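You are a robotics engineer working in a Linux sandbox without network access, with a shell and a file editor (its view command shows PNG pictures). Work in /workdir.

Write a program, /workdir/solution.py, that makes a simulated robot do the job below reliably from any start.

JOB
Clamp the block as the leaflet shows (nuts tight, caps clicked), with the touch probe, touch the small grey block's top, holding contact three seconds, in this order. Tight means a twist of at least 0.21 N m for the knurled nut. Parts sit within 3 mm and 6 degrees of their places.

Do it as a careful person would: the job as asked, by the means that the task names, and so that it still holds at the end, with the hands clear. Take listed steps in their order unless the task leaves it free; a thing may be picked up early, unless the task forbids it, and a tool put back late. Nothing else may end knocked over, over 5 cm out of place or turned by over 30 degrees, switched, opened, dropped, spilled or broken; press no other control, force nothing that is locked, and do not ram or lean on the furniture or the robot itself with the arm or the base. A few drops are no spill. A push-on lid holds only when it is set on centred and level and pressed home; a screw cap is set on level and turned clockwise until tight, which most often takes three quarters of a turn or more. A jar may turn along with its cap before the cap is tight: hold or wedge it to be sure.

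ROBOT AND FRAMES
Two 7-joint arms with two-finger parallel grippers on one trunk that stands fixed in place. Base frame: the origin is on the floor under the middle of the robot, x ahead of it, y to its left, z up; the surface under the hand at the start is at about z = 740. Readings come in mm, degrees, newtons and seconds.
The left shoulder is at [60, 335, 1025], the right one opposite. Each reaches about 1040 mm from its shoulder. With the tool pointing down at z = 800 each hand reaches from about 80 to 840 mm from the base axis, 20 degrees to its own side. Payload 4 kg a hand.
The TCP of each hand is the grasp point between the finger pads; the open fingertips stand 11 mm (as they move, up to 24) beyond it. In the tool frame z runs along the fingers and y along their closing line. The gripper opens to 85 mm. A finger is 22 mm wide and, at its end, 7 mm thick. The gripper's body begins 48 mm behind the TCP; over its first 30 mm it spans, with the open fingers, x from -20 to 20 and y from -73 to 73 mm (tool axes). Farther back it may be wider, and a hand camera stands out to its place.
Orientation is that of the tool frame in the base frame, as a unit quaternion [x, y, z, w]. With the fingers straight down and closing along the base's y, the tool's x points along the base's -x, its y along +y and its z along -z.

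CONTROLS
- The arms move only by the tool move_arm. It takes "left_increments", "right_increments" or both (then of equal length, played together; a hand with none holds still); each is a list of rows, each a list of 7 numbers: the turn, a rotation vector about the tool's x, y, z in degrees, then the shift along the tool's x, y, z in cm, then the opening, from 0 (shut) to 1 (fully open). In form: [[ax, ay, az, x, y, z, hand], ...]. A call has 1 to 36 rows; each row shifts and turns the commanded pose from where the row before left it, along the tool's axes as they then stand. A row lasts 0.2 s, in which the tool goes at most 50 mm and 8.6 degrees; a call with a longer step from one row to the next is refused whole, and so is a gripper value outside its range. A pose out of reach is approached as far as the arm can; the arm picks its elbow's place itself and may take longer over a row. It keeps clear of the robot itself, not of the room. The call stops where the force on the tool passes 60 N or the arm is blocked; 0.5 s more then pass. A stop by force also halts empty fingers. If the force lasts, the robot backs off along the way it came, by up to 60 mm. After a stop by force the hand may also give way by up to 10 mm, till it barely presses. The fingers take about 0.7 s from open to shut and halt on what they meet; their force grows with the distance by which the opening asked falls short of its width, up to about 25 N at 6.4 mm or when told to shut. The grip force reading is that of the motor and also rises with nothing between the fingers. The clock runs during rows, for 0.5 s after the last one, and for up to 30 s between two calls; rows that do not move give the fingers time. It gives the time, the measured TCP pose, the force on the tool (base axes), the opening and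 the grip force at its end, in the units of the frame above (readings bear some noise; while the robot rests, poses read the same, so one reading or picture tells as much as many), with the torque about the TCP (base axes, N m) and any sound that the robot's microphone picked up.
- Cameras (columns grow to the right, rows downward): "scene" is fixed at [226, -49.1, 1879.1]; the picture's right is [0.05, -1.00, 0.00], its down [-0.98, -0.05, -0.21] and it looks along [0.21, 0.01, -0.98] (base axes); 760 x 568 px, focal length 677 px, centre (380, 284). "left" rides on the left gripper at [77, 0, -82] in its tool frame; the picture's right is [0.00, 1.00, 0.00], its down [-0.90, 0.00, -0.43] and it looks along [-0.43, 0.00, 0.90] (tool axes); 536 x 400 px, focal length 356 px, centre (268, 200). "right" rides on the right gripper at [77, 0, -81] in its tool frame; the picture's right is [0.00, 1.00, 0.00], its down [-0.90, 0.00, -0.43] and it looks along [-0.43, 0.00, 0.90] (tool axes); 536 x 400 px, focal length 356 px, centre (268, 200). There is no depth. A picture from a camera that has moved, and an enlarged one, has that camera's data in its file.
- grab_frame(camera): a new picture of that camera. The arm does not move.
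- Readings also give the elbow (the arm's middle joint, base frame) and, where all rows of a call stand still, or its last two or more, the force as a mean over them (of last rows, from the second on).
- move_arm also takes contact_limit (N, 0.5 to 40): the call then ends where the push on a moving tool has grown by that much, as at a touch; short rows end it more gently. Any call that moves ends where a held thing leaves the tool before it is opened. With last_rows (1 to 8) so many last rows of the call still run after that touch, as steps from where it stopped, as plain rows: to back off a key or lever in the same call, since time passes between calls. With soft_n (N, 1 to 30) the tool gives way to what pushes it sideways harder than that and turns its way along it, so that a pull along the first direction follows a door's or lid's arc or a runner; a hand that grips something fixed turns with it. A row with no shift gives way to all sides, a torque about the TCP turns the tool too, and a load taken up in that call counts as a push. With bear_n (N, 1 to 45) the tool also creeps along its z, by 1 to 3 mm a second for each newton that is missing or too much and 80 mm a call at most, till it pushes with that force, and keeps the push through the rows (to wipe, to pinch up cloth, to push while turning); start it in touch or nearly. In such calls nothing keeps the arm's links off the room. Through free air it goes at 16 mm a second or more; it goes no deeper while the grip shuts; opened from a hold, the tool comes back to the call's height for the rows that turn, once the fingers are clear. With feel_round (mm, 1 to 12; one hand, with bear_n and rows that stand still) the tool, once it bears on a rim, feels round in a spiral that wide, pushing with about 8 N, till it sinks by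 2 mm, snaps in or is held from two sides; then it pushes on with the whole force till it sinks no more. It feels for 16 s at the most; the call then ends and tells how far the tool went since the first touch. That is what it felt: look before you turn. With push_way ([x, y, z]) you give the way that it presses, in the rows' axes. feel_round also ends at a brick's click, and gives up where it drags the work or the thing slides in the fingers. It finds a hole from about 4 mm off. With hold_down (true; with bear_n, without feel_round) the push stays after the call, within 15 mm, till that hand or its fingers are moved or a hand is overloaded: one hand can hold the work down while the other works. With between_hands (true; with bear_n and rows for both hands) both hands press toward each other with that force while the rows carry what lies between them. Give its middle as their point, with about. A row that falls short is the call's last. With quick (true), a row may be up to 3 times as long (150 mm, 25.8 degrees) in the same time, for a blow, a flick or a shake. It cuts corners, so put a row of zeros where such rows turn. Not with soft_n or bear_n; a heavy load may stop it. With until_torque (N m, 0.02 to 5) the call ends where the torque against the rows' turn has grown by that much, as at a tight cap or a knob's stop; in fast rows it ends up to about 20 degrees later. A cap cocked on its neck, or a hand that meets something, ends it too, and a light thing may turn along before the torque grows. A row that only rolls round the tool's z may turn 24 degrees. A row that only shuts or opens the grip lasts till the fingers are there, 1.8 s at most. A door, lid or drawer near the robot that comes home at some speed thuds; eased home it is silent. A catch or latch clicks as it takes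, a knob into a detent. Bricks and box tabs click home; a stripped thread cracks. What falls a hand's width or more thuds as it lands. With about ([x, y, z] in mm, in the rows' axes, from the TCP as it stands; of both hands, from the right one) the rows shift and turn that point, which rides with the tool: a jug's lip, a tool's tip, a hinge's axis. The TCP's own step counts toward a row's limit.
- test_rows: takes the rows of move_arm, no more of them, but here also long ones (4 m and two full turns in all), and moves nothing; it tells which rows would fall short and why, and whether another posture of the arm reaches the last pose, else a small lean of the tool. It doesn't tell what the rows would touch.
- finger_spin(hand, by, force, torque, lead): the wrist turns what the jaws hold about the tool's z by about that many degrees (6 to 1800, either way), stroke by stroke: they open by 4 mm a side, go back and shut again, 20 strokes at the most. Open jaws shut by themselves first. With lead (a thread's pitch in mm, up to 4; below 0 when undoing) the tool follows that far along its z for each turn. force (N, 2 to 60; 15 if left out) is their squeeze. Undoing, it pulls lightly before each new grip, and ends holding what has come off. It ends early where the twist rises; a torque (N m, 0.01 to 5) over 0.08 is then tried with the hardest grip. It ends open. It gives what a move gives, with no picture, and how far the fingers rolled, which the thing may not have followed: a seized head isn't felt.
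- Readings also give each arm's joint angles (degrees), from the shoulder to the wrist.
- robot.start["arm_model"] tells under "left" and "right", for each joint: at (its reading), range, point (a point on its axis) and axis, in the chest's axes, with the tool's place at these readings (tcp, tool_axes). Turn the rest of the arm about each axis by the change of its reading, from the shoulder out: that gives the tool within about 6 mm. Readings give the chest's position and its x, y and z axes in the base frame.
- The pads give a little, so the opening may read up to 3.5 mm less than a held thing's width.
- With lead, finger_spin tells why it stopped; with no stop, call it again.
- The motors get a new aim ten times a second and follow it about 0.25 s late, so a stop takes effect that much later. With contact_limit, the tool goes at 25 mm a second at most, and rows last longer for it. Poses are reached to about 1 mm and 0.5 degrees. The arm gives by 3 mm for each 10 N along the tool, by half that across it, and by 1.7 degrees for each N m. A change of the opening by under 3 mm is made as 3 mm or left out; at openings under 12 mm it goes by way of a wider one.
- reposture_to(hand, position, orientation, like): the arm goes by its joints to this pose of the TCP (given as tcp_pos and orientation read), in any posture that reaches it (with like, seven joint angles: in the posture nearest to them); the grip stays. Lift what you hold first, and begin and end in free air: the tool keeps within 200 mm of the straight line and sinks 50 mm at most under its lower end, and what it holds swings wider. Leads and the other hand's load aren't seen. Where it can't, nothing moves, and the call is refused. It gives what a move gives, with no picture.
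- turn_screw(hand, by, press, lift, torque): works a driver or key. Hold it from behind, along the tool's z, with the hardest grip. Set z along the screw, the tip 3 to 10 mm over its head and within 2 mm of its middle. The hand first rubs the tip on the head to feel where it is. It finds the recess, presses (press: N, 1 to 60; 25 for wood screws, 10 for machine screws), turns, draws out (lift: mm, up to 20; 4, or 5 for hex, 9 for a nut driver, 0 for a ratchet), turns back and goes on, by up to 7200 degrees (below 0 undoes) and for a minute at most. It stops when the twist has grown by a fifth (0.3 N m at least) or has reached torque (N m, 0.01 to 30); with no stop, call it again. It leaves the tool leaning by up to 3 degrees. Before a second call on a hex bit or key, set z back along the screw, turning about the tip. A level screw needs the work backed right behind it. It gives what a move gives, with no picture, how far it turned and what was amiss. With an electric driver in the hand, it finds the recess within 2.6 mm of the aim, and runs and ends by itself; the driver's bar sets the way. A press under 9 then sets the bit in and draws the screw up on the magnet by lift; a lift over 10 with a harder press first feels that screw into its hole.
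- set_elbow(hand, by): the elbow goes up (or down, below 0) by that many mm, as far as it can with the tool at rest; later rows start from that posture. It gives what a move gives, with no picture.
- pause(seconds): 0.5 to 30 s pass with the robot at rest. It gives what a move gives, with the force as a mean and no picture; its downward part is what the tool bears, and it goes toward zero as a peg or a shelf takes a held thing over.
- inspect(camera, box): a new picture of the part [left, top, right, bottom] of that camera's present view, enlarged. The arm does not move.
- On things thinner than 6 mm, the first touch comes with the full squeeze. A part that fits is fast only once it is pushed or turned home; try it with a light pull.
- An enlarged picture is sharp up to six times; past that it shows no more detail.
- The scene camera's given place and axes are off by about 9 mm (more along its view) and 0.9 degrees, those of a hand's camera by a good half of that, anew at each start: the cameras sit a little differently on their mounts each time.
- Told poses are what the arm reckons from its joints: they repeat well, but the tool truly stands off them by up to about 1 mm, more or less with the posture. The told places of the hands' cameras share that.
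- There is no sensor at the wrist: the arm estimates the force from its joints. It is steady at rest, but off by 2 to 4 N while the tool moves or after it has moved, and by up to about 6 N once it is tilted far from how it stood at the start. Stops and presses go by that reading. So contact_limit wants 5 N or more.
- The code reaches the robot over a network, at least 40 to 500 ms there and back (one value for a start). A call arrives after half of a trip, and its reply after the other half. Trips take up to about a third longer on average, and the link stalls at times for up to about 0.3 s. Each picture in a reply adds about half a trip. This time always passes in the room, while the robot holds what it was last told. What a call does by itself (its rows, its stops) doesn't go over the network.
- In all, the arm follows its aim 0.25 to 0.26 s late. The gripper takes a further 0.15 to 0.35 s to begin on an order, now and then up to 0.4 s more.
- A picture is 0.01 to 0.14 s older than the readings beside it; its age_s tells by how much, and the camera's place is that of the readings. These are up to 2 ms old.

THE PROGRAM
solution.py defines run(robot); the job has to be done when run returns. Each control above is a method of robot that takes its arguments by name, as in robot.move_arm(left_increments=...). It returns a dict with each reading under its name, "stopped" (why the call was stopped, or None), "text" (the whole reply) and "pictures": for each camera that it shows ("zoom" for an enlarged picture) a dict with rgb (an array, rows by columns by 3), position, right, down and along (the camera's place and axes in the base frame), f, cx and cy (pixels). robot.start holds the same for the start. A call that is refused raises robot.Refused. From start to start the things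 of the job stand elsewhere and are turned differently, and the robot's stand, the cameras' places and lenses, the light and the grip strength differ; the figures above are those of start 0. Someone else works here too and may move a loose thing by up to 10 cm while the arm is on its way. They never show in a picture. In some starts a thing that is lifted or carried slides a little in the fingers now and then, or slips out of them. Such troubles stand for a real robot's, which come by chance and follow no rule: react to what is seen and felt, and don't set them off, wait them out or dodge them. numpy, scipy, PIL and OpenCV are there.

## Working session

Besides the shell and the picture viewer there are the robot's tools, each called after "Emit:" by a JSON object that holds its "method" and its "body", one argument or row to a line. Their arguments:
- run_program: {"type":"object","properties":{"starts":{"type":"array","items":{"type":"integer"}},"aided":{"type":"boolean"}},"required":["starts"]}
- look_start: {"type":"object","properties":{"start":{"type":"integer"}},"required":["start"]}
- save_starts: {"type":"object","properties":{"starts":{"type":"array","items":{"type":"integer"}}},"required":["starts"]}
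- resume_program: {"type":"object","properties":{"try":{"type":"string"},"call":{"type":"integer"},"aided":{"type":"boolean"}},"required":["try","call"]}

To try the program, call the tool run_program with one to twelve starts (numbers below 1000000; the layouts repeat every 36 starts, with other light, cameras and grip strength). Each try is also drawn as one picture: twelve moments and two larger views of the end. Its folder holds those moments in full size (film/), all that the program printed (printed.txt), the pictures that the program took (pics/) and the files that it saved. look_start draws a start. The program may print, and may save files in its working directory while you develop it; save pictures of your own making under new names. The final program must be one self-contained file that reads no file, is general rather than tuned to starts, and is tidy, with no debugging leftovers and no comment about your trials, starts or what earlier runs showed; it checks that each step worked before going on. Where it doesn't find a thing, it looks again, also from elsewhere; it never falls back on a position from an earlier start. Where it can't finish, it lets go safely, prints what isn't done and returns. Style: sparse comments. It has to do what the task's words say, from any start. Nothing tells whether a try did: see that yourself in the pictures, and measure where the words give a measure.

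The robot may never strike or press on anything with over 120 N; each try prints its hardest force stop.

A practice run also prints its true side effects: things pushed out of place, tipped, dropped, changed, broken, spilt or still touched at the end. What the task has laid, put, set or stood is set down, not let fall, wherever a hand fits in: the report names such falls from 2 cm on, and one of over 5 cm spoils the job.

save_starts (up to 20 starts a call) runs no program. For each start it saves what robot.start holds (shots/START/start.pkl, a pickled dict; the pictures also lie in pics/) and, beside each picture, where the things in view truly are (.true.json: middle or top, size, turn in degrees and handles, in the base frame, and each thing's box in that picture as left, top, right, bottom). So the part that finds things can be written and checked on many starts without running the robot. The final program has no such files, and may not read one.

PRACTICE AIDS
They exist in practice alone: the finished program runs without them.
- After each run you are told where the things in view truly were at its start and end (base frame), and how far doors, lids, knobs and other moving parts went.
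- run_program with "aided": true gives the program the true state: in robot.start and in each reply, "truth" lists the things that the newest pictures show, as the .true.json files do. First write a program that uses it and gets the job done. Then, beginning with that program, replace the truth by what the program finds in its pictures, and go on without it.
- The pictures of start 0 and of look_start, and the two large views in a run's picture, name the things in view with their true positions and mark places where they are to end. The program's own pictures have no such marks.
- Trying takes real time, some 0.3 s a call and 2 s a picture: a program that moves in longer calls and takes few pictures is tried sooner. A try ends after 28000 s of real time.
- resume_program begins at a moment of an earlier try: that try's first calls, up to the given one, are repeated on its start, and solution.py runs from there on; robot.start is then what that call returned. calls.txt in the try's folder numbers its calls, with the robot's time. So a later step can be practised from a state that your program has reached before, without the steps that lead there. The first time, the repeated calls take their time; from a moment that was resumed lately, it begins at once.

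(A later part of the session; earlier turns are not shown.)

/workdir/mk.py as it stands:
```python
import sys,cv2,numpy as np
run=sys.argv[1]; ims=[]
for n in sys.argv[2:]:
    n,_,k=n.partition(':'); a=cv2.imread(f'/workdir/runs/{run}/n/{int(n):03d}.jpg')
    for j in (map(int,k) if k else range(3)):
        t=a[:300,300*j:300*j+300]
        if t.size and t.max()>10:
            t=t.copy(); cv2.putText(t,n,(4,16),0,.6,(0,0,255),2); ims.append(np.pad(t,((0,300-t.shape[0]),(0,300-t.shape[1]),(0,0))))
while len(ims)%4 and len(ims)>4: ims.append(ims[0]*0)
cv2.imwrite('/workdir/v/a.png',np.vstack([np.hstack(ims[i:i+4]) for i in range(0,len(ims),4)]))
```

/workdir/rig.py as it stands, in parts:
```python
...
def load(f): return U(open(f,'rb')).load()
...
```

```bash
cd /workdir; cat src/l_hands.py src/k_scout.py
```

```text
# ---------------------------------------------------------------- handling parts

class Handler(Scout):
    """Takes parts up and sets them down."""

    def doubt(self, arm, part, reason):
        """Backs away from a part that is not as it seemed and looks at it anew."""
        self.rise(arm)
        part.failed.append(arm.now[:3, 1])
        self.examine(FAMILY[part.shape], part.middle, part)
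        raise Mishap(f"{part.shape.name}: {reason}")

    def sight(self, arm, part):
        """The part as the hand's camera sees it from above."""
        view = arm.look(part.middle, part.shape.radius + 12)
        self.bench.mark_furniture(view)
        others = self.bench.around(part.middle, 60, [part])
        seen = refine(part, [view], others, slack=(5, 5, 0, 0, 0, 5 if part.shape.turns or part.tilt > 10 else 0))
        judge(seen, [Witness(view, part.shape, seen.middle, 2)], others)
        note("sight", seen, seen.middle - part.middle, show=([view], [seen], part.middle, part.shape.radius + 10))  #dev
        if np.linalg.norm(seen.middle - part.middle) > 4 or seen.match < FAIR_MATCH[part.shape]:
            if len(part.failed) < 2:
                self.doubt(arm, part, "not where it was")
            return part
        return seen

    def grasp(self, hop):
        arm, part, grip = hop.arm, hop.start, hop.grip
        self.travel(arm, hop.pick.tool, hop.pick.opening)
        seen = self.sight(arm, part)
        ideal = seen.pose @ inverse(part.pose) @ hop.pick.tool
        tool = shifted(ideal, hop.pick.rise * Z)
        over = max(seen.corners[:, 2].max() - apply(tool, finger_points(grip.width))[:, 2].min(), 0)
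        up = Z - tool[2, 1] * tool[:3, 1]
        self.go(arm, shifted(tool, (over + 6) * up / up[2]), step=25, rest=1)
        stopped = arm.glide(shifted(tool, -1.2 * (part.shape is WASHER) * Z), step=4, contact_limit=9)
        note("down", stopped, arm.now[:3, 3] - tool[:3, 3], arm.force)  #dev
        if stopped and arm.now[2, 3] > tool[2, 3] + 1.5:
            self.doubt(arm, part, "the fingers met something")
        arm.glide(gap=0)
        note("shut", arm.gap, grip.width, arm.now[:3, 3] - tool[:3, 3], arm.force)  #dev
        if not (grip.width - 4 if grip.firm else EMPTY_GAP) < arm.gap < grip.width + 2:
            arm.glide(gap=hop.pick.opening)
            self.doubt(arm, part, "the fingers did not close on it")
        self.bench.parts.remove(part)
        arm.load = Thing(part.shape, shifted(inverse(ideal) @ seen.pose, apply(inverse(arm.now), ideal[:3, 3]) * (1, 0, 1)))

    def pick(self, hop):
        note("hop", hop)  #dev
        self.grasp(hop)
        self.go(hop.arm, shifted(hop.arm.aim, 20 * Z), step=6)

    def check_load(self, arm):
        """Measures how the part sits between the pads, where it may have slid or swung; False if it cannot be made out."""
        shape, axes = arm.load.shape, arm.now[:3, :3]
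        held = Thing(shape, arm.now @ arm.load.pose)
        view = arm.look(held.middle, shape.radius + 14)
        fine, rough = (Witness(view, shape, held.middle, 25, step, shaded=True) for step in (0, 1.5))

        def likeliest_pose(poses):
            return max(poses, key=lambda where: rough.verdict(where, ())[0])

        def fit(where, slack):
            return judge(refine(Thing(shape, where), [view], slack=slack, axes=axes), [fine])
        where = likeliest_pose(held.pose @ pose(rot=turn(Z, roll)) for roll in range(0, 180 if shape is PROBE else 1, 10))
        seen = fit(where, (1.5, 0.4, 0.7, 0.3, 1.0, 0.3))
        fits = [(seen.score / (1 + 0.15 * ramp(np.linalg.norm((seen.middle - held.middle)[:2]), 1, 3)), seen)]
        pads = apply(arm.now, (fingertip(arm.gap) - 4) * Z)
        for leans in ([0], [-42, -28, -17, -8, 8, 17, 28, 42]):
            slid = fit(likeliest_pose(pose(pads - slide * Z, turn(axes[:, 1], lean)) @ shifted(where, -pads)
                                      for slide in range(22) for lean in leans), (1, 0.4, 4, 0.3, 3, 0.3))
            distance, degrees = apart(slid.pose, seen.pose)
            fits.append((slid.score / (1.12 + distance / 80 + degrees / (80 if shape.turns else 30)), slid))
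        best = max(fits, key=lambda entry: entry[0])[1]
        note("load", round(seen.match, 2), round(best.match, 2), (best.middle - held.middle) @ axes, to_rotvec(best.pose[:3, :3] @ held.pose[:3, :3].T) @ axes, arm.gap, show=([view], [best], held.middle, held.shape.radius + 12))  #dev
        if best.match < FAIR_MATCH[shape]:
            return False
        if shape is PROBE:
            best.pose[:3, :3] = swing(held.pose[:3, 2], best.pose[:3, 2]) @ held.pose[:3, :3]
        arm.load = Thing(shape, inverse(arm.now) @ best.pose)
        if apart(best.pose, held.pose)[1] > 15:
            raise Mishap(f"{shape.name}: has swung in the fingers")
        return True

    def let_go(self, arm, opening):
        arm.load = None
        arm.glide(gap=opening)
        self.go(arm, shifted(arm.aim, 15 * Z), step=6)
        self.rise(arm)

    def set_down(self, hop):
        """Puts the load on the bench, and enters it among the parts as it then lies."""
        arm, part = hop.arm, Thing(hop.start.shape, goal(hop))
        self.travel(arm, hop.place.tool)
        known = hop.grip.firm and self.check_load(arm)
        tool = part.pose @ inverse(arm.load.pose) if known else hop.place.tool
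        tool = shifted(tool, max(hop.place.tool[2, 3] + hop.place.rise - tool[2, 3], -0.8) * Z)
        self.go(arm, shifted(tool, (10 if known else 30) * Z), step=25, rest=1)
        stopped = arm.glide(tool, step=1.5, contact_limit=6)
        note("set down", stopped, arm.now[:3, 3] - tool[:3, 3], arm.force)  #dev
        early = stopped and arm.now[2, 3] > tool[2, 3] + 3
        self.bench.parts.append(part)
        self.let_go(arm, hop.place.opening)
        if not known or early or part.tilt > 10 or hop.place.rise > 2:
            self.examine(FAMILY[part.shape], part.middle, part)

    def drop_off(self, arm):
        """Sets down what the hand still holds, at a free place, as it is held."""
        held = Thing(arm.load.shape, arm.now @ arm.load.pose)
        grip = Grip(inverse(arm.load.pose), round(arm.gap), firm=False)
        holds = [rest.hold(arm, 0) for rest in rests_as_held(self.bench, [arm], held, [grip])]
        place = min(holds, key=lambda hold: hold.cost)
        if place.cost == np.inf:
            spot = self.bench.free_spots(held)[0]
            tool = resting(held.shape, spot, held.pose[:3, :3]).pose @ grip.tool
            rise = max(BENCH_Z + 1 - apply(tool, hand_points(arm, grip.width))[:, 2].min(), 0)
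            place = Hold(0, tool, grip.width + 10, rise)
        self.set_down(Hop(0, arm, grip, held, Hold(0, arm.now, 0, 0), None, place))

    def recover(self):
        """Leaves the hand at work empty and in free air, whatever went before."""
        arm = self.busy
        if arm and arm.load:
            load, arm.load = arm.load, None
            arm.glide(gap=0)
            if arm.gap > EMPTY_GAP:
                arm.load = load
            else:
                self.stale = True
        if arm:
            self.rise(arm)
        if arm and arm.load:
            self.drop_off(arm)

    def drag(self, hop):
        """Slides a part along under the shut fingertips."""
        note("drag", hop)  #dev
        arm, tool = hop.arm, hop.pick.tool
        self.travel(arm, tool, 0)
        self.go(arm, shifted(tool, 10 * Z), step=25, rest=1)
        arm.glide(shifted(tool, -2 * Z), step=1.5, contact_limit=6)
        way = hop.end.middle - hop.start.middle
        arm.glide(arm.aim, arm.aim, shifted(arm.aim, way), step=3, bear_n=6, push_way=arm.down())
        note("dragged", arm.now[:3, 3] - tool[:3, 3], way, arm.force)  #dev
        self.go(arm, shifted(arm.aim, 15 * Z), step=6)
        self.bench.parts.remove(hop.start)
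        self.examine(FAMILY[hop.end.shape], hop.end.middle - way / 4, hop.end)

    def move(self, hop):
        if hop.grip.width:
            self.pick(hop)
            self.set_down(hop)
        else:
            self.drag(hop)

    def covers(self, part):
        """The loose parts that lie over a part."""
        grid = Grid(part.middle[:2] - 80, part.middle[:2] + 80, 1.0)
        return [other for other in self.bench.around(part.middle, part.shape.radius, [part]) if other in self.bench.parts
                and other.middle[2] > part.middle[2] and Relief([other], grid).widened(-1.5).under(part) < -3]

    def hop_aside(self, part, but=()):
        """The best hop to a free place of the bench, upright if that can be."""
        start = Stance(part, self.bench, self.arms, [part, *but])
        hops = [best_hop(start, rest) for rest in rests(self.bench, self.arms, part)]
        return cheapest(hop._replace(cost=hop.cost + 5 * (hop.end.tilt > 10)) for hop in hops if hop.arm)

    def pinch_aside(self, part):
        ways = list(pinches(part))
        if not ways:
            return NO_HOP
        start = Stance(part, self.bench, self.arms, [part], ways=(ways, part.pose[None]))
        return cheapest(best_hop(start, rest) for rest in rests_as_held(self.bench, self.arms, part, ways))

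    def drag_aside(self, part, gain):
        ways = list(presses(part))
        start, *ends = (Stance(thing, self.bench, self.arms, [part], 0.0, ways=(ways, thing.pose[None]))
                        for thing in [part] + slides(self.bench, part, gain)[:6])
        return next((hop for hop in (best_hop(start, end) for end in ends) if hop.arm), NO_HOP)

    def ways_aside(self, part):
        """Hops that bring a part to a free place or make way for that, the best first."""
        for cover in self.covers(part):
            yield from self.ways_aside(cover)
        if self.covers(part):
            return
        yield self.hop_aside(part)
        near = [other for other in self.bench.around(part.middle, 50, [part]) if other in self.bench.parts and not self.covers(other)]
        near.sort(key=lambda other: other.distance(part.middle))
        if near and self.hop_aside(part, near).arm:
            yield from map(self.hop_aside, near)
        yield self.pinch_aside(part)
        yield self.drag_aside(part, 2)
        yield from map(self.hop_aside, near)
        yield from map(self.pinch_aside, near)
        yield self.drag_aside(part, -np.inf)

    def put_aside(self, parts):
        """One move toward having one of the parts on a free place of the bench."""
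        for part in parts:
            for hop in self.ways_aside(part):
                if hop.arm:
                    return self.move(hop)
        self.examine(FAMILY[parts[0].shape], parts[0].middle, parts[0])
        raise Mishap(f"{parts[0].shape.name}: no grip fits")

    def loose(self, shape):
        """The loose parts of a shape; looks for them if none is known."""
        if not any(part.shape is shape for part in self.bench.parts):
            self.search()
        parts = [part for part in self.bench.parts if part.shape is shape]
        if not parts:
            raise Mishap(f"{shape.name}: not found")
        return parts

    def last_hop(self, parts, end, **options):
        """The hop that brings one of the parts to end; where it takes more than one, makes the first and returns None."""
        hop = NO_HOP
        for part in sorted((part for part in parts if not self.covers(part)), key=lambda part: part.tilt):
            other = plan(self.bench, self.arms, part, Stance(end, self.bench, self.arms, [part], **options), hop.cost)
            hop = cheapest([hop, other._replace(cost=other.cost + 2 * (other.arm is not self.busy))])
        if hop.end is end:
            return hop
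        if hop.arm:
            self.move(hop)
        else:
            self.put_aside(parts)
        return None


# ---------------------------------------------------------------- moving about and looking

STATIONS = [(-70, 70, 400, 0, 5), (-190, 60, 450, 0, 25.5), (0, 0, 280, -75, 25.5), (0, 0, 280, 75, 25.5),
            (0, 0, 280, 0, -12), (70, 40, 400, 0, 0), (180, 110, 410, 0, -10), (180, 330, 410, 0, -10),
            (50, 300, 400, 0, 0), (-70, 300, 400, 0, 10), (-200, 300, 440, 0, 25.5)]
SIGHT_LINES = [turn(Z, yaw) @ turn(Y, lean) @ Z for lean, count in ((36, 12), (18, 6)) for yaw in range(0, 360, 360 // count)]
CLOSE_MATCH = {shape: 0.42 for shape in STOCK} | {BLOCK: 0.24, PROBE: 0.3, COPPER: 0.3, STRAP: 0.32}
FAIR_MATCH = {shape: 0.72 * match for shape, match in CLOSE_MATCH.items()}


def hand_points(arm, gap=None):
    """Points on the hand at some opening, or as it is with its load."""
    points = np.r_[fingers(round(gap or min(arm.gap, 30))).edges[::3, :3], fingers(FULL_GAP).corners[:0 if gap else None], BODY_POINTS]
    return points if gap or not arm.load else np.r_[points, apply(arm.load.pose, arm.load.shape.edges[:, :3])]


class Scout:
    """Both arms, one at work at a time, and what their cameras find."""

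    def __init__(self, robot):
        self.arms = [Arm(robot, side) for side in SIDES]
        self.busy, self.bench, self.stale = None, None, False
        self.rounds, self.duds = 0, []

    def detour(self):
        """A shift that makes each round of the bench look from other places."""
        self.rounds += 1
        return 45 * (self.rounds > 1) * turn(Z, 137 * self.rounds) @ X

    def sky(self):
        """The lowest height for a hand on its way."""
        centre = np.array([550.0, 0, 0])
        sky = self.bench.relief(centre, 800, 8.0).widened(12) if self.bench else Relief([], Grid((0, 0), (1, 1), 1.0))
        sky.heights = np.maximum(sky.heights + 8, TRAVEL_Z)
        return sky

    def airway(self, arm, target):
        """Poses from over the hand to over target that keep above everything."""
        start, sky, points = arm.aim, self.sky(), hand_points(arm)
        first, last = arm.angles(), arm.chain.angles(target)[0]
        shares = np.linspace(0, 1, 2 + int(max(apart(start, target)[0] / 42, np.abs(last - first).max() / 7.5)))
        tools = np.array([pose(blend(start, target, share)[:3, 3], rot)
                          for share, rot in zip(shares, arm.chain.turning(first, last, shares))])
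        ways = []
        for pull in (0, 100, 200):
            way = tools.copy()
            way[:, 0, 3] -= pull * np.sin(np.pi * shares)
            heights = way[:, 2, 3] - np.minimum(sky.above(placed(way, points)), 0)
            way[:, 2, 3] = heights
            way[1:-1, 2, 3] = ndimage.maximum_filter1d(heights, 3)[1:-1]
            ways.append((pull / 2 + way[:, 2, 3].max() + 100 * np.sum(arm.chain.angles(way)[:, 2] < 8), way))
        return min(ways, key=lambda entry: entry[0])[1]

    def rise(self, arm):
        """Straight up to where the hand is free."""
        lack = -self.sky().above(apply(arm.aim, hand_points(arm)))
        if lack > 3:
            self.go(arm, shifted(arm.aim, lack * Z), step=25)

    def go(self, arm, *targets, **options):
        stopped = arm.glide(*targets, **options)
        if stopped:
            raise Mishap(f"the {arm.side} arm was stopped: {stopped}")

    def travel(self, arm, target, gap=None):
        """To target if that is in free air, else to over it."""
        if self.busy not in (None, arm):
            self.park(self.busy)
        self.busy = arm
        self.rise(arm)
        way = self.airway(arm, target)
        self.go(arm, *way[1:], step=49, degrees=8.5, gap=gap, rest=1)
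        if not arm.on_track():
            note("off track", arm.side, arm.missed, arm.reply["text"].splitlines()[-3:], arm.reply[arm.side + "_joint angles"], arm.chain.joints(way[-1]))  #dev
            self.go(arm, way[-1], rest=1)
        if not arm.on_track():
            self.go(arm, shifted(arm.aim, 60 * Z))
            arm.reposture(shifted(way[-1], 60 * Z))
            self.go(arm, way[-1], rest=1)

    def parking(self, arm):
        return looking(np.array([400, 480 * arm.sign, BENCH_Z]), 420, 0, 20)

    def park(self, arm):
        self.travel(arm, self.parking(arm))
        self.busy = None

    def tour(self, arm, centre):
        """Views of this arm's half of the bench."""
        views = []
        for x, y, distance, yaw, lean in STATIONS:
            tools = [looking(centre + (x - back, arm.sign * (y + back), 0), distance, arm.sign * yaw, lean) for back in (0, 20, 40, 60, 80)]
            for tool in [tool for tool, strain in zip(tools, arm.chain.strain(tools)) if strain < np.inf][:1]:
                self.travel(arm, tool, FULL_GAP)
                views.append(arm.look())
        return views

    def seek_plate(self, arm, detour):
        for x, y in ((520, 80), (520, -60), (520, 220), (620, 80), (420, 80)):
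            tool = looking(detour + (x, y, BENCH_Z), 420)
            if arm.chain.strain(tool) < np.inf:
                self.travel(arm, tool)
                plate, share = find_plate(arm.look())
                if share > 0.72:
                    return plate
        raise Mishap("the fixture plate was not found")

    def survey(self):
        """Finds the plate, corrects both cameras by its holes and takes in the bench."""
        for arm in self.arms:
            arm.reposture(self.parking(arm))
        detour, views = self.detour(), []
        plate = self.seek_plate(self.arms[0], detour)
        for arm in self.arms:
            own = self.tour(arm, plate[:3, 3] + detour)
            fit = calibrate(own, plate)
            if fit is None:
                raise Mishap(f"the {arm.side} camera does not make out the plate's holes")
            plate = plate if views else shifted(fit[1], (plate[2, 3] - fit[1][2, 3]) * Z)
            arm.fix, arm.shift = fit[0], plate[:3, 3] - fit[1][:3, 3]
            arm.mat = np.median([mat_tone(view.rgb) for view in own], 0)
            views += [arm.adopt(view) for view in own]
        note("plate", plate[:3, 3], heading(plate[:3, 0]), arm.shift)  #dev
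        self.bench = Bench(plate, views)
        note("survey", self.bench.parts, self.bench.furniture[3:4] + self.bench.furniture[12:])  #dev
        self.follow_leads()
        for part in [part for part in self.bench.parts if part.shape is COPPER and not part.examined]:
            self.examine(FAMILY[COPPER], part.middle, part)
        self.bench.find_clutter(views)
        return True

    def search(self):
        """Looks over the whole bench again, for things that were moved or lost."""
        bench, detour, views = self.bench, self.detour(), []
        for arm in sorted(self.arms, key=lambda arm: arm is not self.busy):
            views += self.tour(arm, bench.plate[:3, 3] + detour)
        for part in list(bench.parts):
            witnesses = [Witness(view, part.shape, part.middle, 2) for view in best_views(views, part.middle, part.shape.radius, 4)]
            if witnesses and judge(part, witnesses, bench.around(part.middle, 60, [part])).match < 0.2:
                note("gone", part)  #dev
                bench.parts.remove(part)
        known, bench.thorough = len(bench.parts), True
        bench.sort_out(views)
        note("leads", bench.parts[known:], [(round(float(l[0]), 2), l[1][0].name[-5:], l[2].round().tolist()) for l in bench.leads[:6]], show=(views, [], bench.plate[:3, 3], 250))  #dev
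        for part in bench.parts[known:]:
            self.examine(FAMILY[part.shape], part.middle, part)
        self.follow_leads()
        bench.find_clutter(views)
        self.stale = False
        note("search", bench.parts, {s.name: bench.lacks(s) for s in STOCK if bench.lacks(s)})  #dev

    def follow_leads(self):
        """Examines the likeliest places for what is missing; those that were in vain before count less."""
        bench = self.bench

        def worth(lead):
            return lead[0] - 0.13 * sum(family == lead[1] and np.linalg.norm((lead[2] - dud)[:2]) < 20 for family, dud in self.duds)
        for _, family in FAMILIES:
            tries = 3 + sum(bench.lacks(shape) for shape in family)
            for point in [lead[2] for lead in sorted(bench.leads, key=worth, reverse=True) if lead[1] == family]:
                if tries and sum(bench.lacks(shape) for shape in family) > 0 and all(part.distance(point) > 4 for part in bench.parts):
                    tries -= 1
                    if not self.examine(family, point):
                        self.duds.append((family, point))

    def vantages(self, point):
        """Tool poses that look at point from several sides, each with its arm, line of sight and worth."""
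        relief, sky, found = self.bench.relief(point, 130, 3.0), self.sky(), []
        spots = point + np.r_[9 * circle(6), [[0, 0, 0]]]
        for line in SIGHT_LINES:
            clear = np.mean(relief.above(spots[:, None] + np.arange(14, 130, 3)[:, None] * line) > 0)
            for arm, yaw, distance in itertools.product(self.arms, (-60, -30, 0, 30, 60), (270, 330)):
                camera = downward(heading(point - arm.chain.shoulder) + yaw) @ MOUNT[:3, :3]
                off = to_rotvec(swing(camera[:, 2], -line))
                rot = from_rotvec(off - unit(off) * min(np.linalg.norm(off), 17)) @ camera
                found.append((arm, pose(point + distance * line, rot) @ inverse(MOUNT), line, 12 * clear - distance / 100 - line[2] * 10))
        tools = np.array([entry[1] for entry in found])
        free = sky.above(placed(tools, np.r_[BODY_POINTS, fingers(FULL_GAP).corners])) >= 0
        strains = {arm: arm.chain.strain(tools) for arm in self.arms}
        return [(arm, tool, line, worth - strains[arm][k] / 2) for k, (arm, tool, line, worth) in enumerate(found)
                if free[k] and strains[arm][k] < np.inf]

    def close_views(self, point, radius, count=3):
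        choices, views = self.vantages(point), []

        def worth(choice):
            arm, tool, line, merit = choice
            distance, rotation = apart(arm.aim, tool)
            unlike = min([angle(line, view.eye - point) for view in views] + [50])
            return merit + unlike / 4 - max(distance / 225, rotation / 40) - 3 * (arm is not self.busy)
        for _ in range(count if choices else 0):
            arm, tool = max(choices, key=worth)[:2]
            self.travel(arm, tool, FULL_GAP)
            views.append(arm.look(point, radius))
        return views

    def examine(self, family, point, known=None):
        """Looks closely at what lies near point and enters it among the parts; None if it is none of the family."""
        bench, large = self.bench, family[0].turns > 0
        if known in bench.parts:
            bench.parts.remove(known)
        stale, self.stale = self.stale, self.stale or known is not None
        for _ in range(2):
            views = self.close_views(point, family[0].radius * (1.25 if known else 1.7) if large else 36)
            if not views:
                return None
            for view in views:
                bench.mark_furniture(view)
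            thing = bench.fit_large(family[0], views, point, known) if large else bench.fit_any_way(family, views, point)
            note("examine", point, thing, [round(angle(view.eye - point, Z)) for view in views], show=(views, [thing], point, 80 if large else 32))  #dev
            if thing.match < FAIR_MATCH[thing.shape] or np.linalg.norm(thing.middle - point) < max(0.6 * thing.shape.radius, 25):
                break
            point, known = thing.middle, None
        if thing.match < CLOSE_MATCH[thing.shape] or any(overlap(thing, other) for other in bench.built):
            return None
        rivals = [part for part in bench.parts if overlap(thing, part)]
        if any(rival.examined and rival.match > thing.match for rival in rivals):
            return None
        bench.parts = [part for part in bench.parts if part not in rivals] + [thing]
        thing.examined, self.stale = True, stale
        if known and np.linalg.norm(thing.middle - known.middle) < 3:
            thing.failed = known.failed
        return thing
```

```bash
cd /workdir; grep -h -A4 'hop.*<plate' runs/01[789]_*/log.txt runs/020_*/log.txt | grep -E 'down|shut' | awk '{$1="";$2=""; print}' | paste - - | cut -c1-150; python3 mk.py 020_start100 43 44; sed -n 222,275p runs/020_start106/log.txt | cut -c1-250
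```

```text
  down None [0.6 0.13 0.61] [-0.9 0.7 0.7]	  shut 52.2 52 [-0.1 0.13 -0.39] [-1.9 1.4 0.9]
  down None [-0.21 0.41 -0.52] [-0.5 -0.7 0.4]	  shut 52.0 52 [-0.11 0.41 -0.42] [-0.6 -0.7 0.3]
  down None [0.02 0.18 0.1 ] [-0.5 0.5 2.2]	  shut 51.9 52 [0.32 0.08 0.3 ] [0.8 1.7 1.3]
  down None [ 0.75 0.22 -0.33] [-0.5 1. 1.8]	  shut 52.0 52 [0.15 0.22 0.37] [ 0.2 1.1 -0.7]
  down None [ 0.1 -0.11 -0.4 ] [0.9 0.1 1. ]	  shut 52.0 52 [-0.2 -0.21 -0.4 ] [ 0.3 -0.1 1.5]
  down None [-0.97 -0.29 -0.31] [ 1.5 -1.3 -0.7]	  shut 52.0 52 [-0.57 0.01 -0.61] [-0.1 -1. -0.2]
  down None [ 0.18 0.45 -0.04] [-0.8 -0.8 1.2]	  shut 52.0 52 [0.08 0.25 0.06] [-1.1 -1. 1.3]
  down None [ 0.89 0.1 -0.29] [-1.1 0.4 -0.4]	  shut 52.0 52 [ 0.59 0. -0.19] [-0.9 -0.8 -0.2]
  down None [0.6 0.22 0.14] [-0.7 -0.6 2.5]	  shut 52.0 52 [0.3 0.22 0.54] [-0.3 0. 2. ]
  down None [-0.15 0.62 0.2 ] [-0.5 -0.2 2.4]	  shut 52.1 52 [0.15 0.72 0.6 ] [-0.5 -0.2 4.6]
  down None [ 0.04 -0.16 -0. ] [ 0.6 -0.6 1.2]	  shut 52.0 52 [-0.26 -0.36 0.3 ] [ 0.8 -0.7 -0.9]
  down None [-0.07 -0.97 0.04] [ 0.6 1.2 -0.2]	  shut 51.9 52 [-0.07 0.13 -0.16] [-1.6 0.9 -0.3]
  down None [ 0.34 -0.48 -0.17] [ 0.1 -0.1 1.8]	  shut 52.1 52 [ 0.24 -0.08 -0.27] [-0.5 -2.1 1.4]
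  down None [ 0.11 0.24 -0.52] [-0.9 1.3 0.8]	  shut 52.1 52 [ 0.01 0.14 -0.42] [-2.4 1.5 1.6]
  down None [-0.56 0.16 0.27] [0.7 0.4 0.7]	  shut 52.0 52 [-0.56 0.06 0.37] [0.8 0.5 0.6]
  down None [-0.59 0.21 -0.57] [ 1.5 -2. 0.6]	  shut 52.1 52 [-0.29 -0.09 0.13] [ 1. -0.3 -0.2]
  down None [-0.12 0.65 0.65] [ 1.4 1.2 -0.1]	  shut 52.2 52 [-0.52 -0.55 0.15] [0.8 1.7 1.5]
  down None [-0.04 0.32 0.31] [ 0.1 -0.4 1.5]	  shut 52.1 52 [-0.14 0.02 0.21] [ 0.3 -1. 1.6]
  down None [ 0.46 0.24 -0.02] [-1.7 -1.7 1. ]	  shut 52.1 52 [-0.34 -0.16 0.38] [-2.1 -1.7 1.1]
  down None [ 0.07 -0.11 0.19] [-2.8 -2.2 1.2]	  shut 52.1 52 [-0.53 -0.31 0.79] [-2.8 -1.5 1.1]
  down None [ 0.6 -0.61 -0.2 ] [ 2.9 -1.2 0.5]	  shut 51.9 52 [ 0.5 -0.41 0.2 ] [ 2.3 -0.6 -0.4]
  down None [-0.03 0.19 0.41] [-0.3 0.4 0.5]	  shut 0.0 52 [ 0.07 -0.21 2.91] [-1.1 0.8 4.5]
  down None [0.21 0.2 0.25] [ 0.4 0.1 -0.7]	  shut 0.0 52 [1.11 0.8 2.95] [0.1 0.2 3.1]
  down None [ 0.66 0.7 -0.66] [ 1. 0.6 -0.4]	  shut 0.0 52 [0.76 0.5 3.04] [0.4 0.5 2.6]
  down None [-0.25 0.32 0.09] [ 0.9 1.4 -0.3]	  shut 0.0 52 [1.05 0.32 2.89] [-1. 1.1 3.3]
  down None [-0.43 -0.4 0.63] [ 0.4 0. -0.3]	  shut 0.0 52 [ 0.57 -0.2 3.03] [-0.5 0.5 3.4]
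  down None [-0.51 -0.03 -0.77] [0.6 2. 0.1]	  shut 0.0 52 [0.49 0.37 2.53] [0.1 0.6 2.8]
  down None [ 0.32 -0.14 0.08] [ 0.3 1.3 -0.5]	  shut 0.0 52 [1.02 0.16 2.48] [0. 0.1 4.1]
  down None [0.37 0.39 0.49] [ 1.1 0.1 -0.6]	  shut 0.0 52 [-0.33 -0.21 2.69] [-1.1 1.3 2.7]
  down None [ 0.1 -0.09 0.05] [ 0.2 0.9 -0.3]	  shut 0.0 52 [0.9 0.21 2.55] [0.8 0. 0.8]
  down None [-0.49 0.08 -0.16] [0.8 0.4 0.2]	  shut 52.0 52 [-0.49 0.18 0.24] [-0.1 1. 1.1]
  down None [-0.37 -0.23 -0.65] [-0.6 1.6 -0.2]	  shut 52.1 52 [0.03 0.47 0.15] [-0.6 1.6 -0.7]
  down None [-0.1 0.27 -0.8 ] [-3.6 0.4 0.8]	  shut 52.0 52 [ 0.3 -0.23 -0.5 ] [-4. 0.5 0.5]
  down None [ 0.87 0.02 -0.1 ] [-4.7 1.3 1.4]	  shut 52.0 52 [-0.03 -0.68 -0.2 ] [-3. 1. 1.5]
  down None [-0.18 0.18 -0.58] [ 1.1 -0.2 -0.1]	  shut 52.0 52 [-0.38 0.18 -0.08] [ 1. -0.5 -0.2]
  down None [ 0.57 -0.3 0.68] [ 2.8 0.3 -1.3]	  shut 51.9 52 [ 0.47 -0.6 0.48] [ 2.7 -0.5 -0.6]
  down None [-0.39 -0.28 0.08] [-0.2 -1. 0.4]	  shut 51.9 52 [-0.19 -0.08 0.18] [-0.4 -0.8 0.4]
  down None [ 0.3 -0.49 0.27] [0.6 2.2 0.7]	  shut 51.8 52 [-0.1 0.01 0.57] [0. 1. 0.3]
  down None [-0.19 0.16 0.02] [-2.5 1.2 1.1]	  shut 51.9 52 [-0.39 -0.14 0.12] [-3.1 1. 1.3]
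  down None [ 0.04 0.44 -0.13] [ 0.2 0.6 -1.4]	  shut 52.0 52 [-0.26 0.44 0.27] [ 0. 0.5 -1.3]
626 1084/1301/203 MISHAP list index out of range Traceback (most recent call last):
  File "/workdir/sol.py", line 2443, in persist
    if action():
       ~~~~~~^^
  File "/workdir/sol.py", line 2388, in build
    self.fill(step[0])
    ~~~~~~~~~^^^^^^^^^
  File "/workdir/sol.py", line 2373, in fill
    hop = self.last_hop(found or self.loose(seat.shape), seat, drop=DROPS.get(seat.shape, 1.0),
                        plumb=seat.shape in (BUSH, WASHER, NUT, CAP))
  File "/workdir/sol.py", line 2177, in last_hop
    self.move(hop)
    ~~~~~~~~~^^^^^
  File "/workdir/sol.py", line 2104, in move
    self.set_down(hop)
    ~~~~~~~~~~~~~^^^^^
  File "/workdir/sol.py", line 2057, in set_down
    self.examine(FAMILY[part.shape], part.middle, part)
    ~~~~~~~~~~~~^^^^^^^^^^^^^^^^^^^^^^^^^^^^^^^^^^^^^^^
  File "/workdir/sol.py", line 1936, in examine
    thing = bench.fit_large(family[0], views, point, known) if large else bench.fit_any_way(family, views, point)
            ~~~~~~~~~~~~~~~^^^^^^^^^^^^^^^^^^^^^^^^^^^^^^^^
  File "/workdir/sol.py", line 1357, in fit_large
    fit = self.fit_near(known or sketch(shape, views, point), views)
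  File "/workdir/sol.py", line 1354, in fit_near
    return self.fit_among(scan(shape, views, guess.middle, ways, (9, 9, 9), 3.0), views, 2, [guess])
           ~~~~~~~~~~~~~~^^^^^^^^^^^^^^^^^^^^^^^^^^^^^^^^^^^^^^^^^^^^^^^^^^^^^^^^^^^^^^^^^^^^^^^^^^^
  File "/workdir/sol.py", line 1326, in fit_among
    point, large = guesses[0].middle, guesses[0].shape.turns > 0
                   ~~~~~~~^^^
IndexError: list index out of range
 
671 1145/1362/207 leads [] [(0.62, 'clamp', [393.0, 74.0, 761.0]), (0.08, 'clamp', [351.0, 32.0, 747.0]), (0.07, 'clamp', [420.0, 101.0, 789.0])] [n065]
677 1156/1392/228 examine [393.09  74.19 761.  ] <clamp [393.2, 74.8, 779.0] t89 h-155 m0.76> [37, 35, 34] [n066]
677 1156/1393/229 search [<probe [471.6, -69.4, 753.8] t90 h-71 m0.57>, <washer [613.2, 247.3, 767.1] t0 h36 m0.83>, <washer [613.2, 201.0, 767.1] t0 h-34 m0.79>, <nut [749.4, 293.1, 748.1] t0 h100 m0.65>, <cap [445.2, 174.2, 748.1] t0 h25 m0.54>, <c
677 1156/1394/229 hop 24.0 right grip 29 c4.5 <clamp [393.2, 74.8, 779.0] t89 h-155 m0.76> (c7.8 yaw134 tilt59 open33 rise0.6) -> <clamp [594.0, -46.8, 775.9] t0 h89 m1.00> (c1.7 yaw89 tilt29 open33 rise0.0) 
679 1183/1412/230 sight <clamp [393.7, 74.4, 779.0] t89 h-156 m0.63> [ 0.49 -0.43 -0.  ] [n067]
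681 1188/1416/230 down None [-0.6  -0.17  0.8 ] [-6.2 -0.2 -0.1] 
682 1189/1417/230 shut 22.0 22 [-0.   -0.57  0.9 ] [-5.6  0.7  0.4] 
687 1197/1428/230 load 0.59 0.59 [ 0.53 -0.25  0.06] [-0.02  0.46 -0.05] 22.0 [n068]
688 1197/1429/230 built [(' pin', 0.0), (' pin', 0.49), (' pin', 0.0), (' pin', 0.59), ('bush', 0.0), ('bush', 0.64), ('late', 0.0), ('lock', 0.17), ('post', 0.0), ('post', 0.51), ('lamp', 0.0)] 
688 1197/1429/230 plate error [-0.23  0.27 -0.15] 
690 1201/1434/230 feed None [ 0.24  0.04 41.92] [-4.1  0.   0.9] 
691 1204/1438/230 feed stopped in row 12 (right hand): the force on the tool changed by as much as was asked; the commanded pose now lies on the row's line, as far along as the tool got [-0.46 -0.36 13.92] [-5.  -0.3  2.4] 
693 1206/1441/230 load 0.63 0.63 [-0.62 -0.01  0.07] [-0.    0.16 -0.03] 22.0 [n069]
694 1206/1442/230 built [(' pin', 0.0), (' pin', 0.46), (' pin', 0.0), (' pin', 0.58), ('bush', 0.0), ('bush', 0.62), ('late', 0.0), ('lock', 0.18), ('post', 0.0), ('post', 0.45), ('lamp', 0.0)] 
694 1206/1442/230 plate error [-0.24  0.24 -0.21] 
696 1210/1446/230 feed None [-0.05  0.14 42.12] [-3.8  0.1  1. ] 
697 1213/1450/230 feed None [-0.05 -0.66  2.72] [-5.6  1.2  0.8] 
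698 1215/1452/230 feed None [ 0.55 -0.46  0.42] [-6.   0.8  3.8] 
703 1219/1457/230 confirm <clamp [594.3, -46.9, 775.7] t0 h90 m0.50> [ 0.23 -0.06 -0.23] True [n070]
703 1219/1457/231 == checkpoint 703 
703 1219/1458/232 hop 17.6 left grip 0 c0.0 <washer [613.2, 201.0, 767.1] t0 h-34 m0.79> (c2.0 yaw-14 tilt0 open30 rise0.0) -> <washer [594.1, 100.2, 783.8] t0 h0 m1.00> (c3.6 yaw-45 tilt0 open34 rise3.6) 
706 1227/1466/232 sight <washer [613.1, 201.3, 767.1] t0 h-106 m0.80> [-0.07  0.33 -0.  ] [n071]
```

View /workdir/v/a.png

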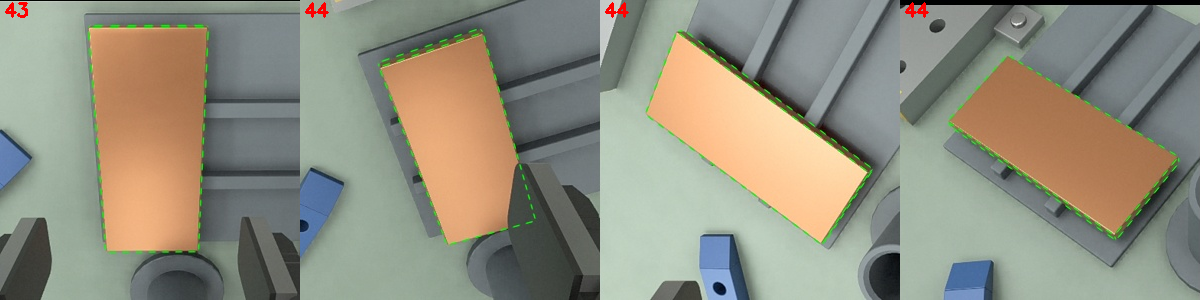

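```bash
cd /workdir; ls shots | tr '\n' ' '; python3 - <<'E'
import json,glob,os
for s in sorted(os.listdir('shots'),key=lambda x:int(x) if x.isdigit() else 999):
    fs=glob.glob(f'shots/{s}/**/*scene*.true.json',recursive=True)
    if not fs: continue
    d=json.load(open(fs[0]))
    th=d if isinstance(d,list) else d.get('things',d)
    for t in th:
        if 'copper' in json.dumps(t).lower():
            print(s,json.dumps(t)[:260])
E
```

```text
0 1 10 11 12 13 14 15 16 17 18 19 2 20 21 22 23 24 25 26 27 28 29 3 30 31 32 33 34 35 4 5 6 7 8 9 0 {"name": "copper chill plate", "centre": [485.0, -238.0, 755.0], "size": [120.0, 52.0, 6.0], "yaw": -90.0, "tilt": 0, "foot_top_z": [752.0, 758.0], "box": [447, 250, 518, 284]}
1 {"name": "copper chill plate", "centre": [540.0, -135.0, 755.0], "size": [120.0, 52.0, 6.0], "yaw": -91.0, "tilt": 0, "foot_top_z": [752.0, 758.0], "box": [420, 234, 465, 290]}
2 {"name": "copper chill plate", "centre": [603.0, -137.0, 755.0], "size": [120.0, 52.0, 6.0], "yaw": -87.0, "tilt": 0, "foot_top_z": [752.0, 758.0], "box": [347, 189, 390, 231]}
3 {"name": "copper chill plate", "centre": [600.0, -134.0, 755.0], "size": [120.0, 52.0, 6.0], "yaw": -94.0, "tilt": 0, "foot_top_z": [752.0, 758.0], "box": [356, 209, 392, 247]}
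4 {"name": "copper chill plate", "centre": [510.0, -91.0, 755.0], "size": [120.0, 52.0, 6.0], "yaw": -90.0, "tilt": 0, "foot_top_z": [752.0, 758.0], "box": [356, 414, 457, 484]}
5 {"name": "copper chill plate", "centre": [535.0, -238.0, 755.0], "size": [120.0, 52.0, 6.0], "yaw": -90.0, "tilt": 0, "foot_top_z": [752.0, 758.0], "box": [403, 397, 471, 481]}
6 {"name": "copper chill plate", "centre": [524.0, -138.0, 755.0], "size": [120.0, 52.0, 6.0], "yaw": -92.0, "tilt": 0, "foot_top_z": [752.0, 758.0], "box": [400, 254, 462, 286]}
7 {"name": "copper chill plate", "centre": [485.0, -189.0, 755.0], "size": [120.0, 52.0, 6.0], "yaw": -90.0, "tilt": 0, "foot_top_z": [752.0, 758.0], "box": [329, 221, 361, 254]}
8 {"name": "copper chill plate", "centre": [595.0, -239.0, 755.0], "size": [120.0, 52.0, 6.0], "yaw": -90.0, "tilt": 0, "foot_top_z": [752.0, 758.0], "box": [370, 196, 413, 239]}
9 {"name": "copper chill plate", "centre": [565.0, -237.0, 755.0], "size": [120.0, 52.0, 6.0], "yaw": -91.0, "tilt": 0, "foot_top_z": [752.0, 758.0], "box": [431, 227, 482, 270]}
10 {"name": "copper chill plate", "centre": [585.0, -138.0, 755.0], "size": [120.0, 52.0, 6.0], "yaw": -90.0, "tilt": 0, "foot_top_z": [752.0, 758.0], "box": [391, 197, 450, 244]}
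11 {"name": "copper chill plate", "centre": [509.0, -190.0, 755.0], "size": [120.0, 52.0, 6.0], "yaw": -85.0, "tilt": 0, "foot_top_z": [752.0, 758.0], "box": [396, 409, 472, 496]}
12 {"name": "copper chill plate", "centre": [485.0, -238.0, 755.0], "size": [120.0, 52.0, 6.0], "yaw": -90.0, "tilt": 0, "foot_top_z": [752.0, 758.0], "box": [356, 417, 465, 470]}
13 {"name": "copper chill plate", "centre": [585.0, -238.0, 755.0], "size": [120.0, 52.0, 6.0], "yaw": -90.0, "tilt": 0, "foot_top_z": [752.0, 758.0], "box": [354, 212, 399, 255]}
14 {"name": "copper chill plate", "centre": [485.0, -138.0, 755.0], "size": [120.0, 52.0, 6.0], "yaw": -90.0, "tilt": 0, "foot_top_z": [752.0, 758.0], "box": [426, 256, 468, 293]}
15 {"name": "copper chill plate", "centre": [487.0, -138.0, 755.0], "size": [120.0, 52.0, 6.0], "yaw": -87.0, "tilt": 0, "foot_top_z": [752.0, 758.0], "box": [429, 275, 486, 312]}
16 {"name": "copper chill plate", "centre": [526.0, -88.0, 755.0], "size": [120.0, 52.0, 6.0], "yaw": -89.0, "tilt": 0, "foot_top_z": [752.0, 758.0], "box": [394, 234, 447, 280]}
17 {"name": "copper chill plate", "centre": [585.0, -238.0, 755.0], "size": [120.0, 52.0, 6.0], "yaw": -90.0, "tilt": 0, "foot_top_z": [752.0, 758.0], "box": [453, 355, 547, 437]}
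18 {"name": "copper chill plate", "centre": [535.0, -138.0, 755.0], "size": [120.0, 52.0, 6.0], "yaw": -90.0, "tilt": 0, "foot_top_z": [752.0, 758.0], "box": [419, 207, 469, 251]}
19 {"name": "copper chill plate", "centre": [535.0, -238.0, 755.0], "size": [120.0, 52.0, 6.0], "yaw": -90.0, "tilt": 0, "foot_top_z": [752.0, 758.0], "box": [345, 384, 418, 468]}
20 {"name": "copper chill plate", "centre": [485.0, -138.0, 755.0], "size": [120.0, 52.0, 6.0], "yaw": -90.0, "tilt": 0, "foot_top_z": [752.0, 758.0], "box": [355, 418, 453, 507]}
21 {"name": "copper chill plate", "centre": [535.0, -138.0, 755.0], "size": [120.0, 52.0, 6.0], "yaw": -90.0, "tilt": 0, "foot_top_z": [752.0, 758.0], "box": [395, 363, 460, 439]}
22 {"name": "copper chill plate", "centre": [535.0, -138.0, 755.0], "size": [120.0, 52.0, 6.0], "yaw": -90.0, "tilt": 0, "foot_top_z": [752.0, 758.0], "box": [425, 207, 480, 250]}
23 {"name": "copper chill plate", "centre": [485.0, -238.0, 755.0], "size": [120.0, 52.0, 6.0], "yaw": -90.0, "tilt": 0, "foot_top_z": [752.0, 758.0], "box": [341, 376, 435, 455]}
24 {"name": "copper chill plate", "centre": [585.0, -238.0, 755.0], "size": [120.0, 52.0, 6.0], "yaw": -90.0, "tilt": 0, "foot_top_z": [752.0, 758.0], "box": [394, 187, 445, 230]}
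25 {"name": "copper chill plate", "centre": [485.0, -138.0, 755.0], "size": [120.0, 52.0, 6.0], "yaw": -90.0, "tilt": 0, "foot_top_z": [752.0, 758.0], "box": [383, 380, 440, 457]}
26 {"name": "copper chill plate", "centre": [525.0, -138.0, 755.0], "size": [120.0, 52.0, 6.0], "yaw": -85.0, "tilt": 0, "foot_top_z": [752.0, 758.0], "box": [401, 274, 461, 310]}
27 {"name": "copper chill plate", "centre": [537.0, -190.0, 755.0], "size": [120.0, 52.0, 6.0], "yaw": -92.0, "tilt": 0, "foot_top_z": [752.0, 758.0], "box": [411, 177, 450, 230]}
28 {"name": "copper chill plate", "centre": [585.0, -238.0, 755.0], "size": [120.0, 52.0, 6.0], "yaw": -90.0, "tilt": 0, "foot_top_z": [752.0, 758.0], "box": [476, 290, 545, 337]}
29 {"name": "copper chill plate", "centre": [495.0, -90.0, 755.0], "size": [120.0, 52.0, 6.0], "yaw": -85.0, "tilt": 0, "foot_top_z": [752.0, 758.0], "box": [399, 231, 435, 270]}
30 {"name": "copper chill plate", "centre": [495.0, -186.0, 755.0], "size": [120.0, 52.0, 6.0], "yaw": -86.0, "tilt": 0, "foot_top_z": [752.0, 758.0], "box": [397, 215, 446, 259]}
31 {"name": "copper chill plate", "centre": [535.0, -88.0, 755.0], "size": [120.0, 52.0, 6.0], "yaw": -90.0, "tilt": 0, "foot_top_z": [752.0, 758.0], "box": [433, 224, 485, 263]}
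32 {"name": "copper chill plate", "centre": [535.0, -188.0, 755.0], "size": [120.0, 52.0, 6.0], "yaw": -90.0, "tilt": 0, "foot_top_z": [752.0, 758.0], "box": [377, 222, 436, 272]}
33 {"name": "copper chill plate", "centre": [585.0, -238.0, 755.0], "size": [120.0, 52.0, 6.0], "yaw": -90.0, "tilt": 0, "foot_top_z": [752.0, 758.0], "box": [442, 213, 504, 256]}
34 {"name": "copper chill plate", "centre": [552.0, -187.0, 755.0], "size": [120.0, 52.0, 6.0], "yaw": -89.0, "tilt": 0, "foot_top_z": [752.0, 758.0], "box": [403, 250, 448, 298]}
35 {"name": "copper chill plate", "centre": [535.0, -188.0, 755.0], "size": [120.0, 52.0, 6.0], "yaw": -90.0, "tilt": 0, "foot_top_z": [752.0, 758.0], "box": [466, 224, 532, 279]}
```

```bash
cd /workdir; ls runs/020_start100; ls runs/020_start100/film | head -20; cat runs/020_start100/printed.txt; grep -n -i 'copper' -r runs/020_start100/*.txt | grep -v log.txt | head
```

```text
c154.pkl
c175.pkl
c196.pkl
c318.pkl
c339.pkl
c382.pkl
c73.pkl
calls.txt
film
film.png
log.txt
n
pics
printed.txt
solution.py
00_0s.png
01_41s.png
02_67s.png
03_126s.png
04_191s.png
05_245s.png
06_353s.png
07_437s.png
08_617s.png
09_848s.png
10_944s.png
11_1048s.png
```

```bash
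cd /workdir; sed -n 380,400p runs/020_start100/calls.txt | cut -c1-250; python3 -c "
from PIL import Image
ims=[Image.open(f'runs/020_start100/film/{n}.png') for n in ('09_848s','10_944s','11_1048s')]
print(ims[0].size)
w,h=ims[0].size
o=Image.new('RGB',(w*2,h*2))
for i,m in enumerate(ims): o.paste(m,((i%2)*w,(i//2)*h))
o.save('v/a.png')"; ls runs/020_start100/pics | sed -n 1,400p | awk 'NR%20==0' | head -30
```

```text
380 827.5 s move_arm
381 828.7 s move_arm
382 829.0 s inspect
383 832.6 s move_arm
384 833.0 s inspect
385 834.9 s move_arm
386 836.5 s move_arm
387 838.6 s move_arm
388 841.0 s move_arm
389 842.5 s move_arm
390 844.7 s move_arm
391 845.1 s inspect
392 847.7 s move_arm
393 848.1 s inspect
394 851.8 s move_arm
395 852.2 s inspect
396 856.2 s move_arm
397 856.6 s inspect
398 858.5 s move_arm
399 860.0 s move_arm
400 862.2 s move_arm
(640, 400)
022_left.png
049_right.png
073_zoom.png
105_zoom.png
185_zoom.png
243_zoom.png
273_right.png
295_left.png
330_zoom.png
374_zoom.png
419_zoom.png
456_zoom.png
492_zoom.png
524_zoom.png
```

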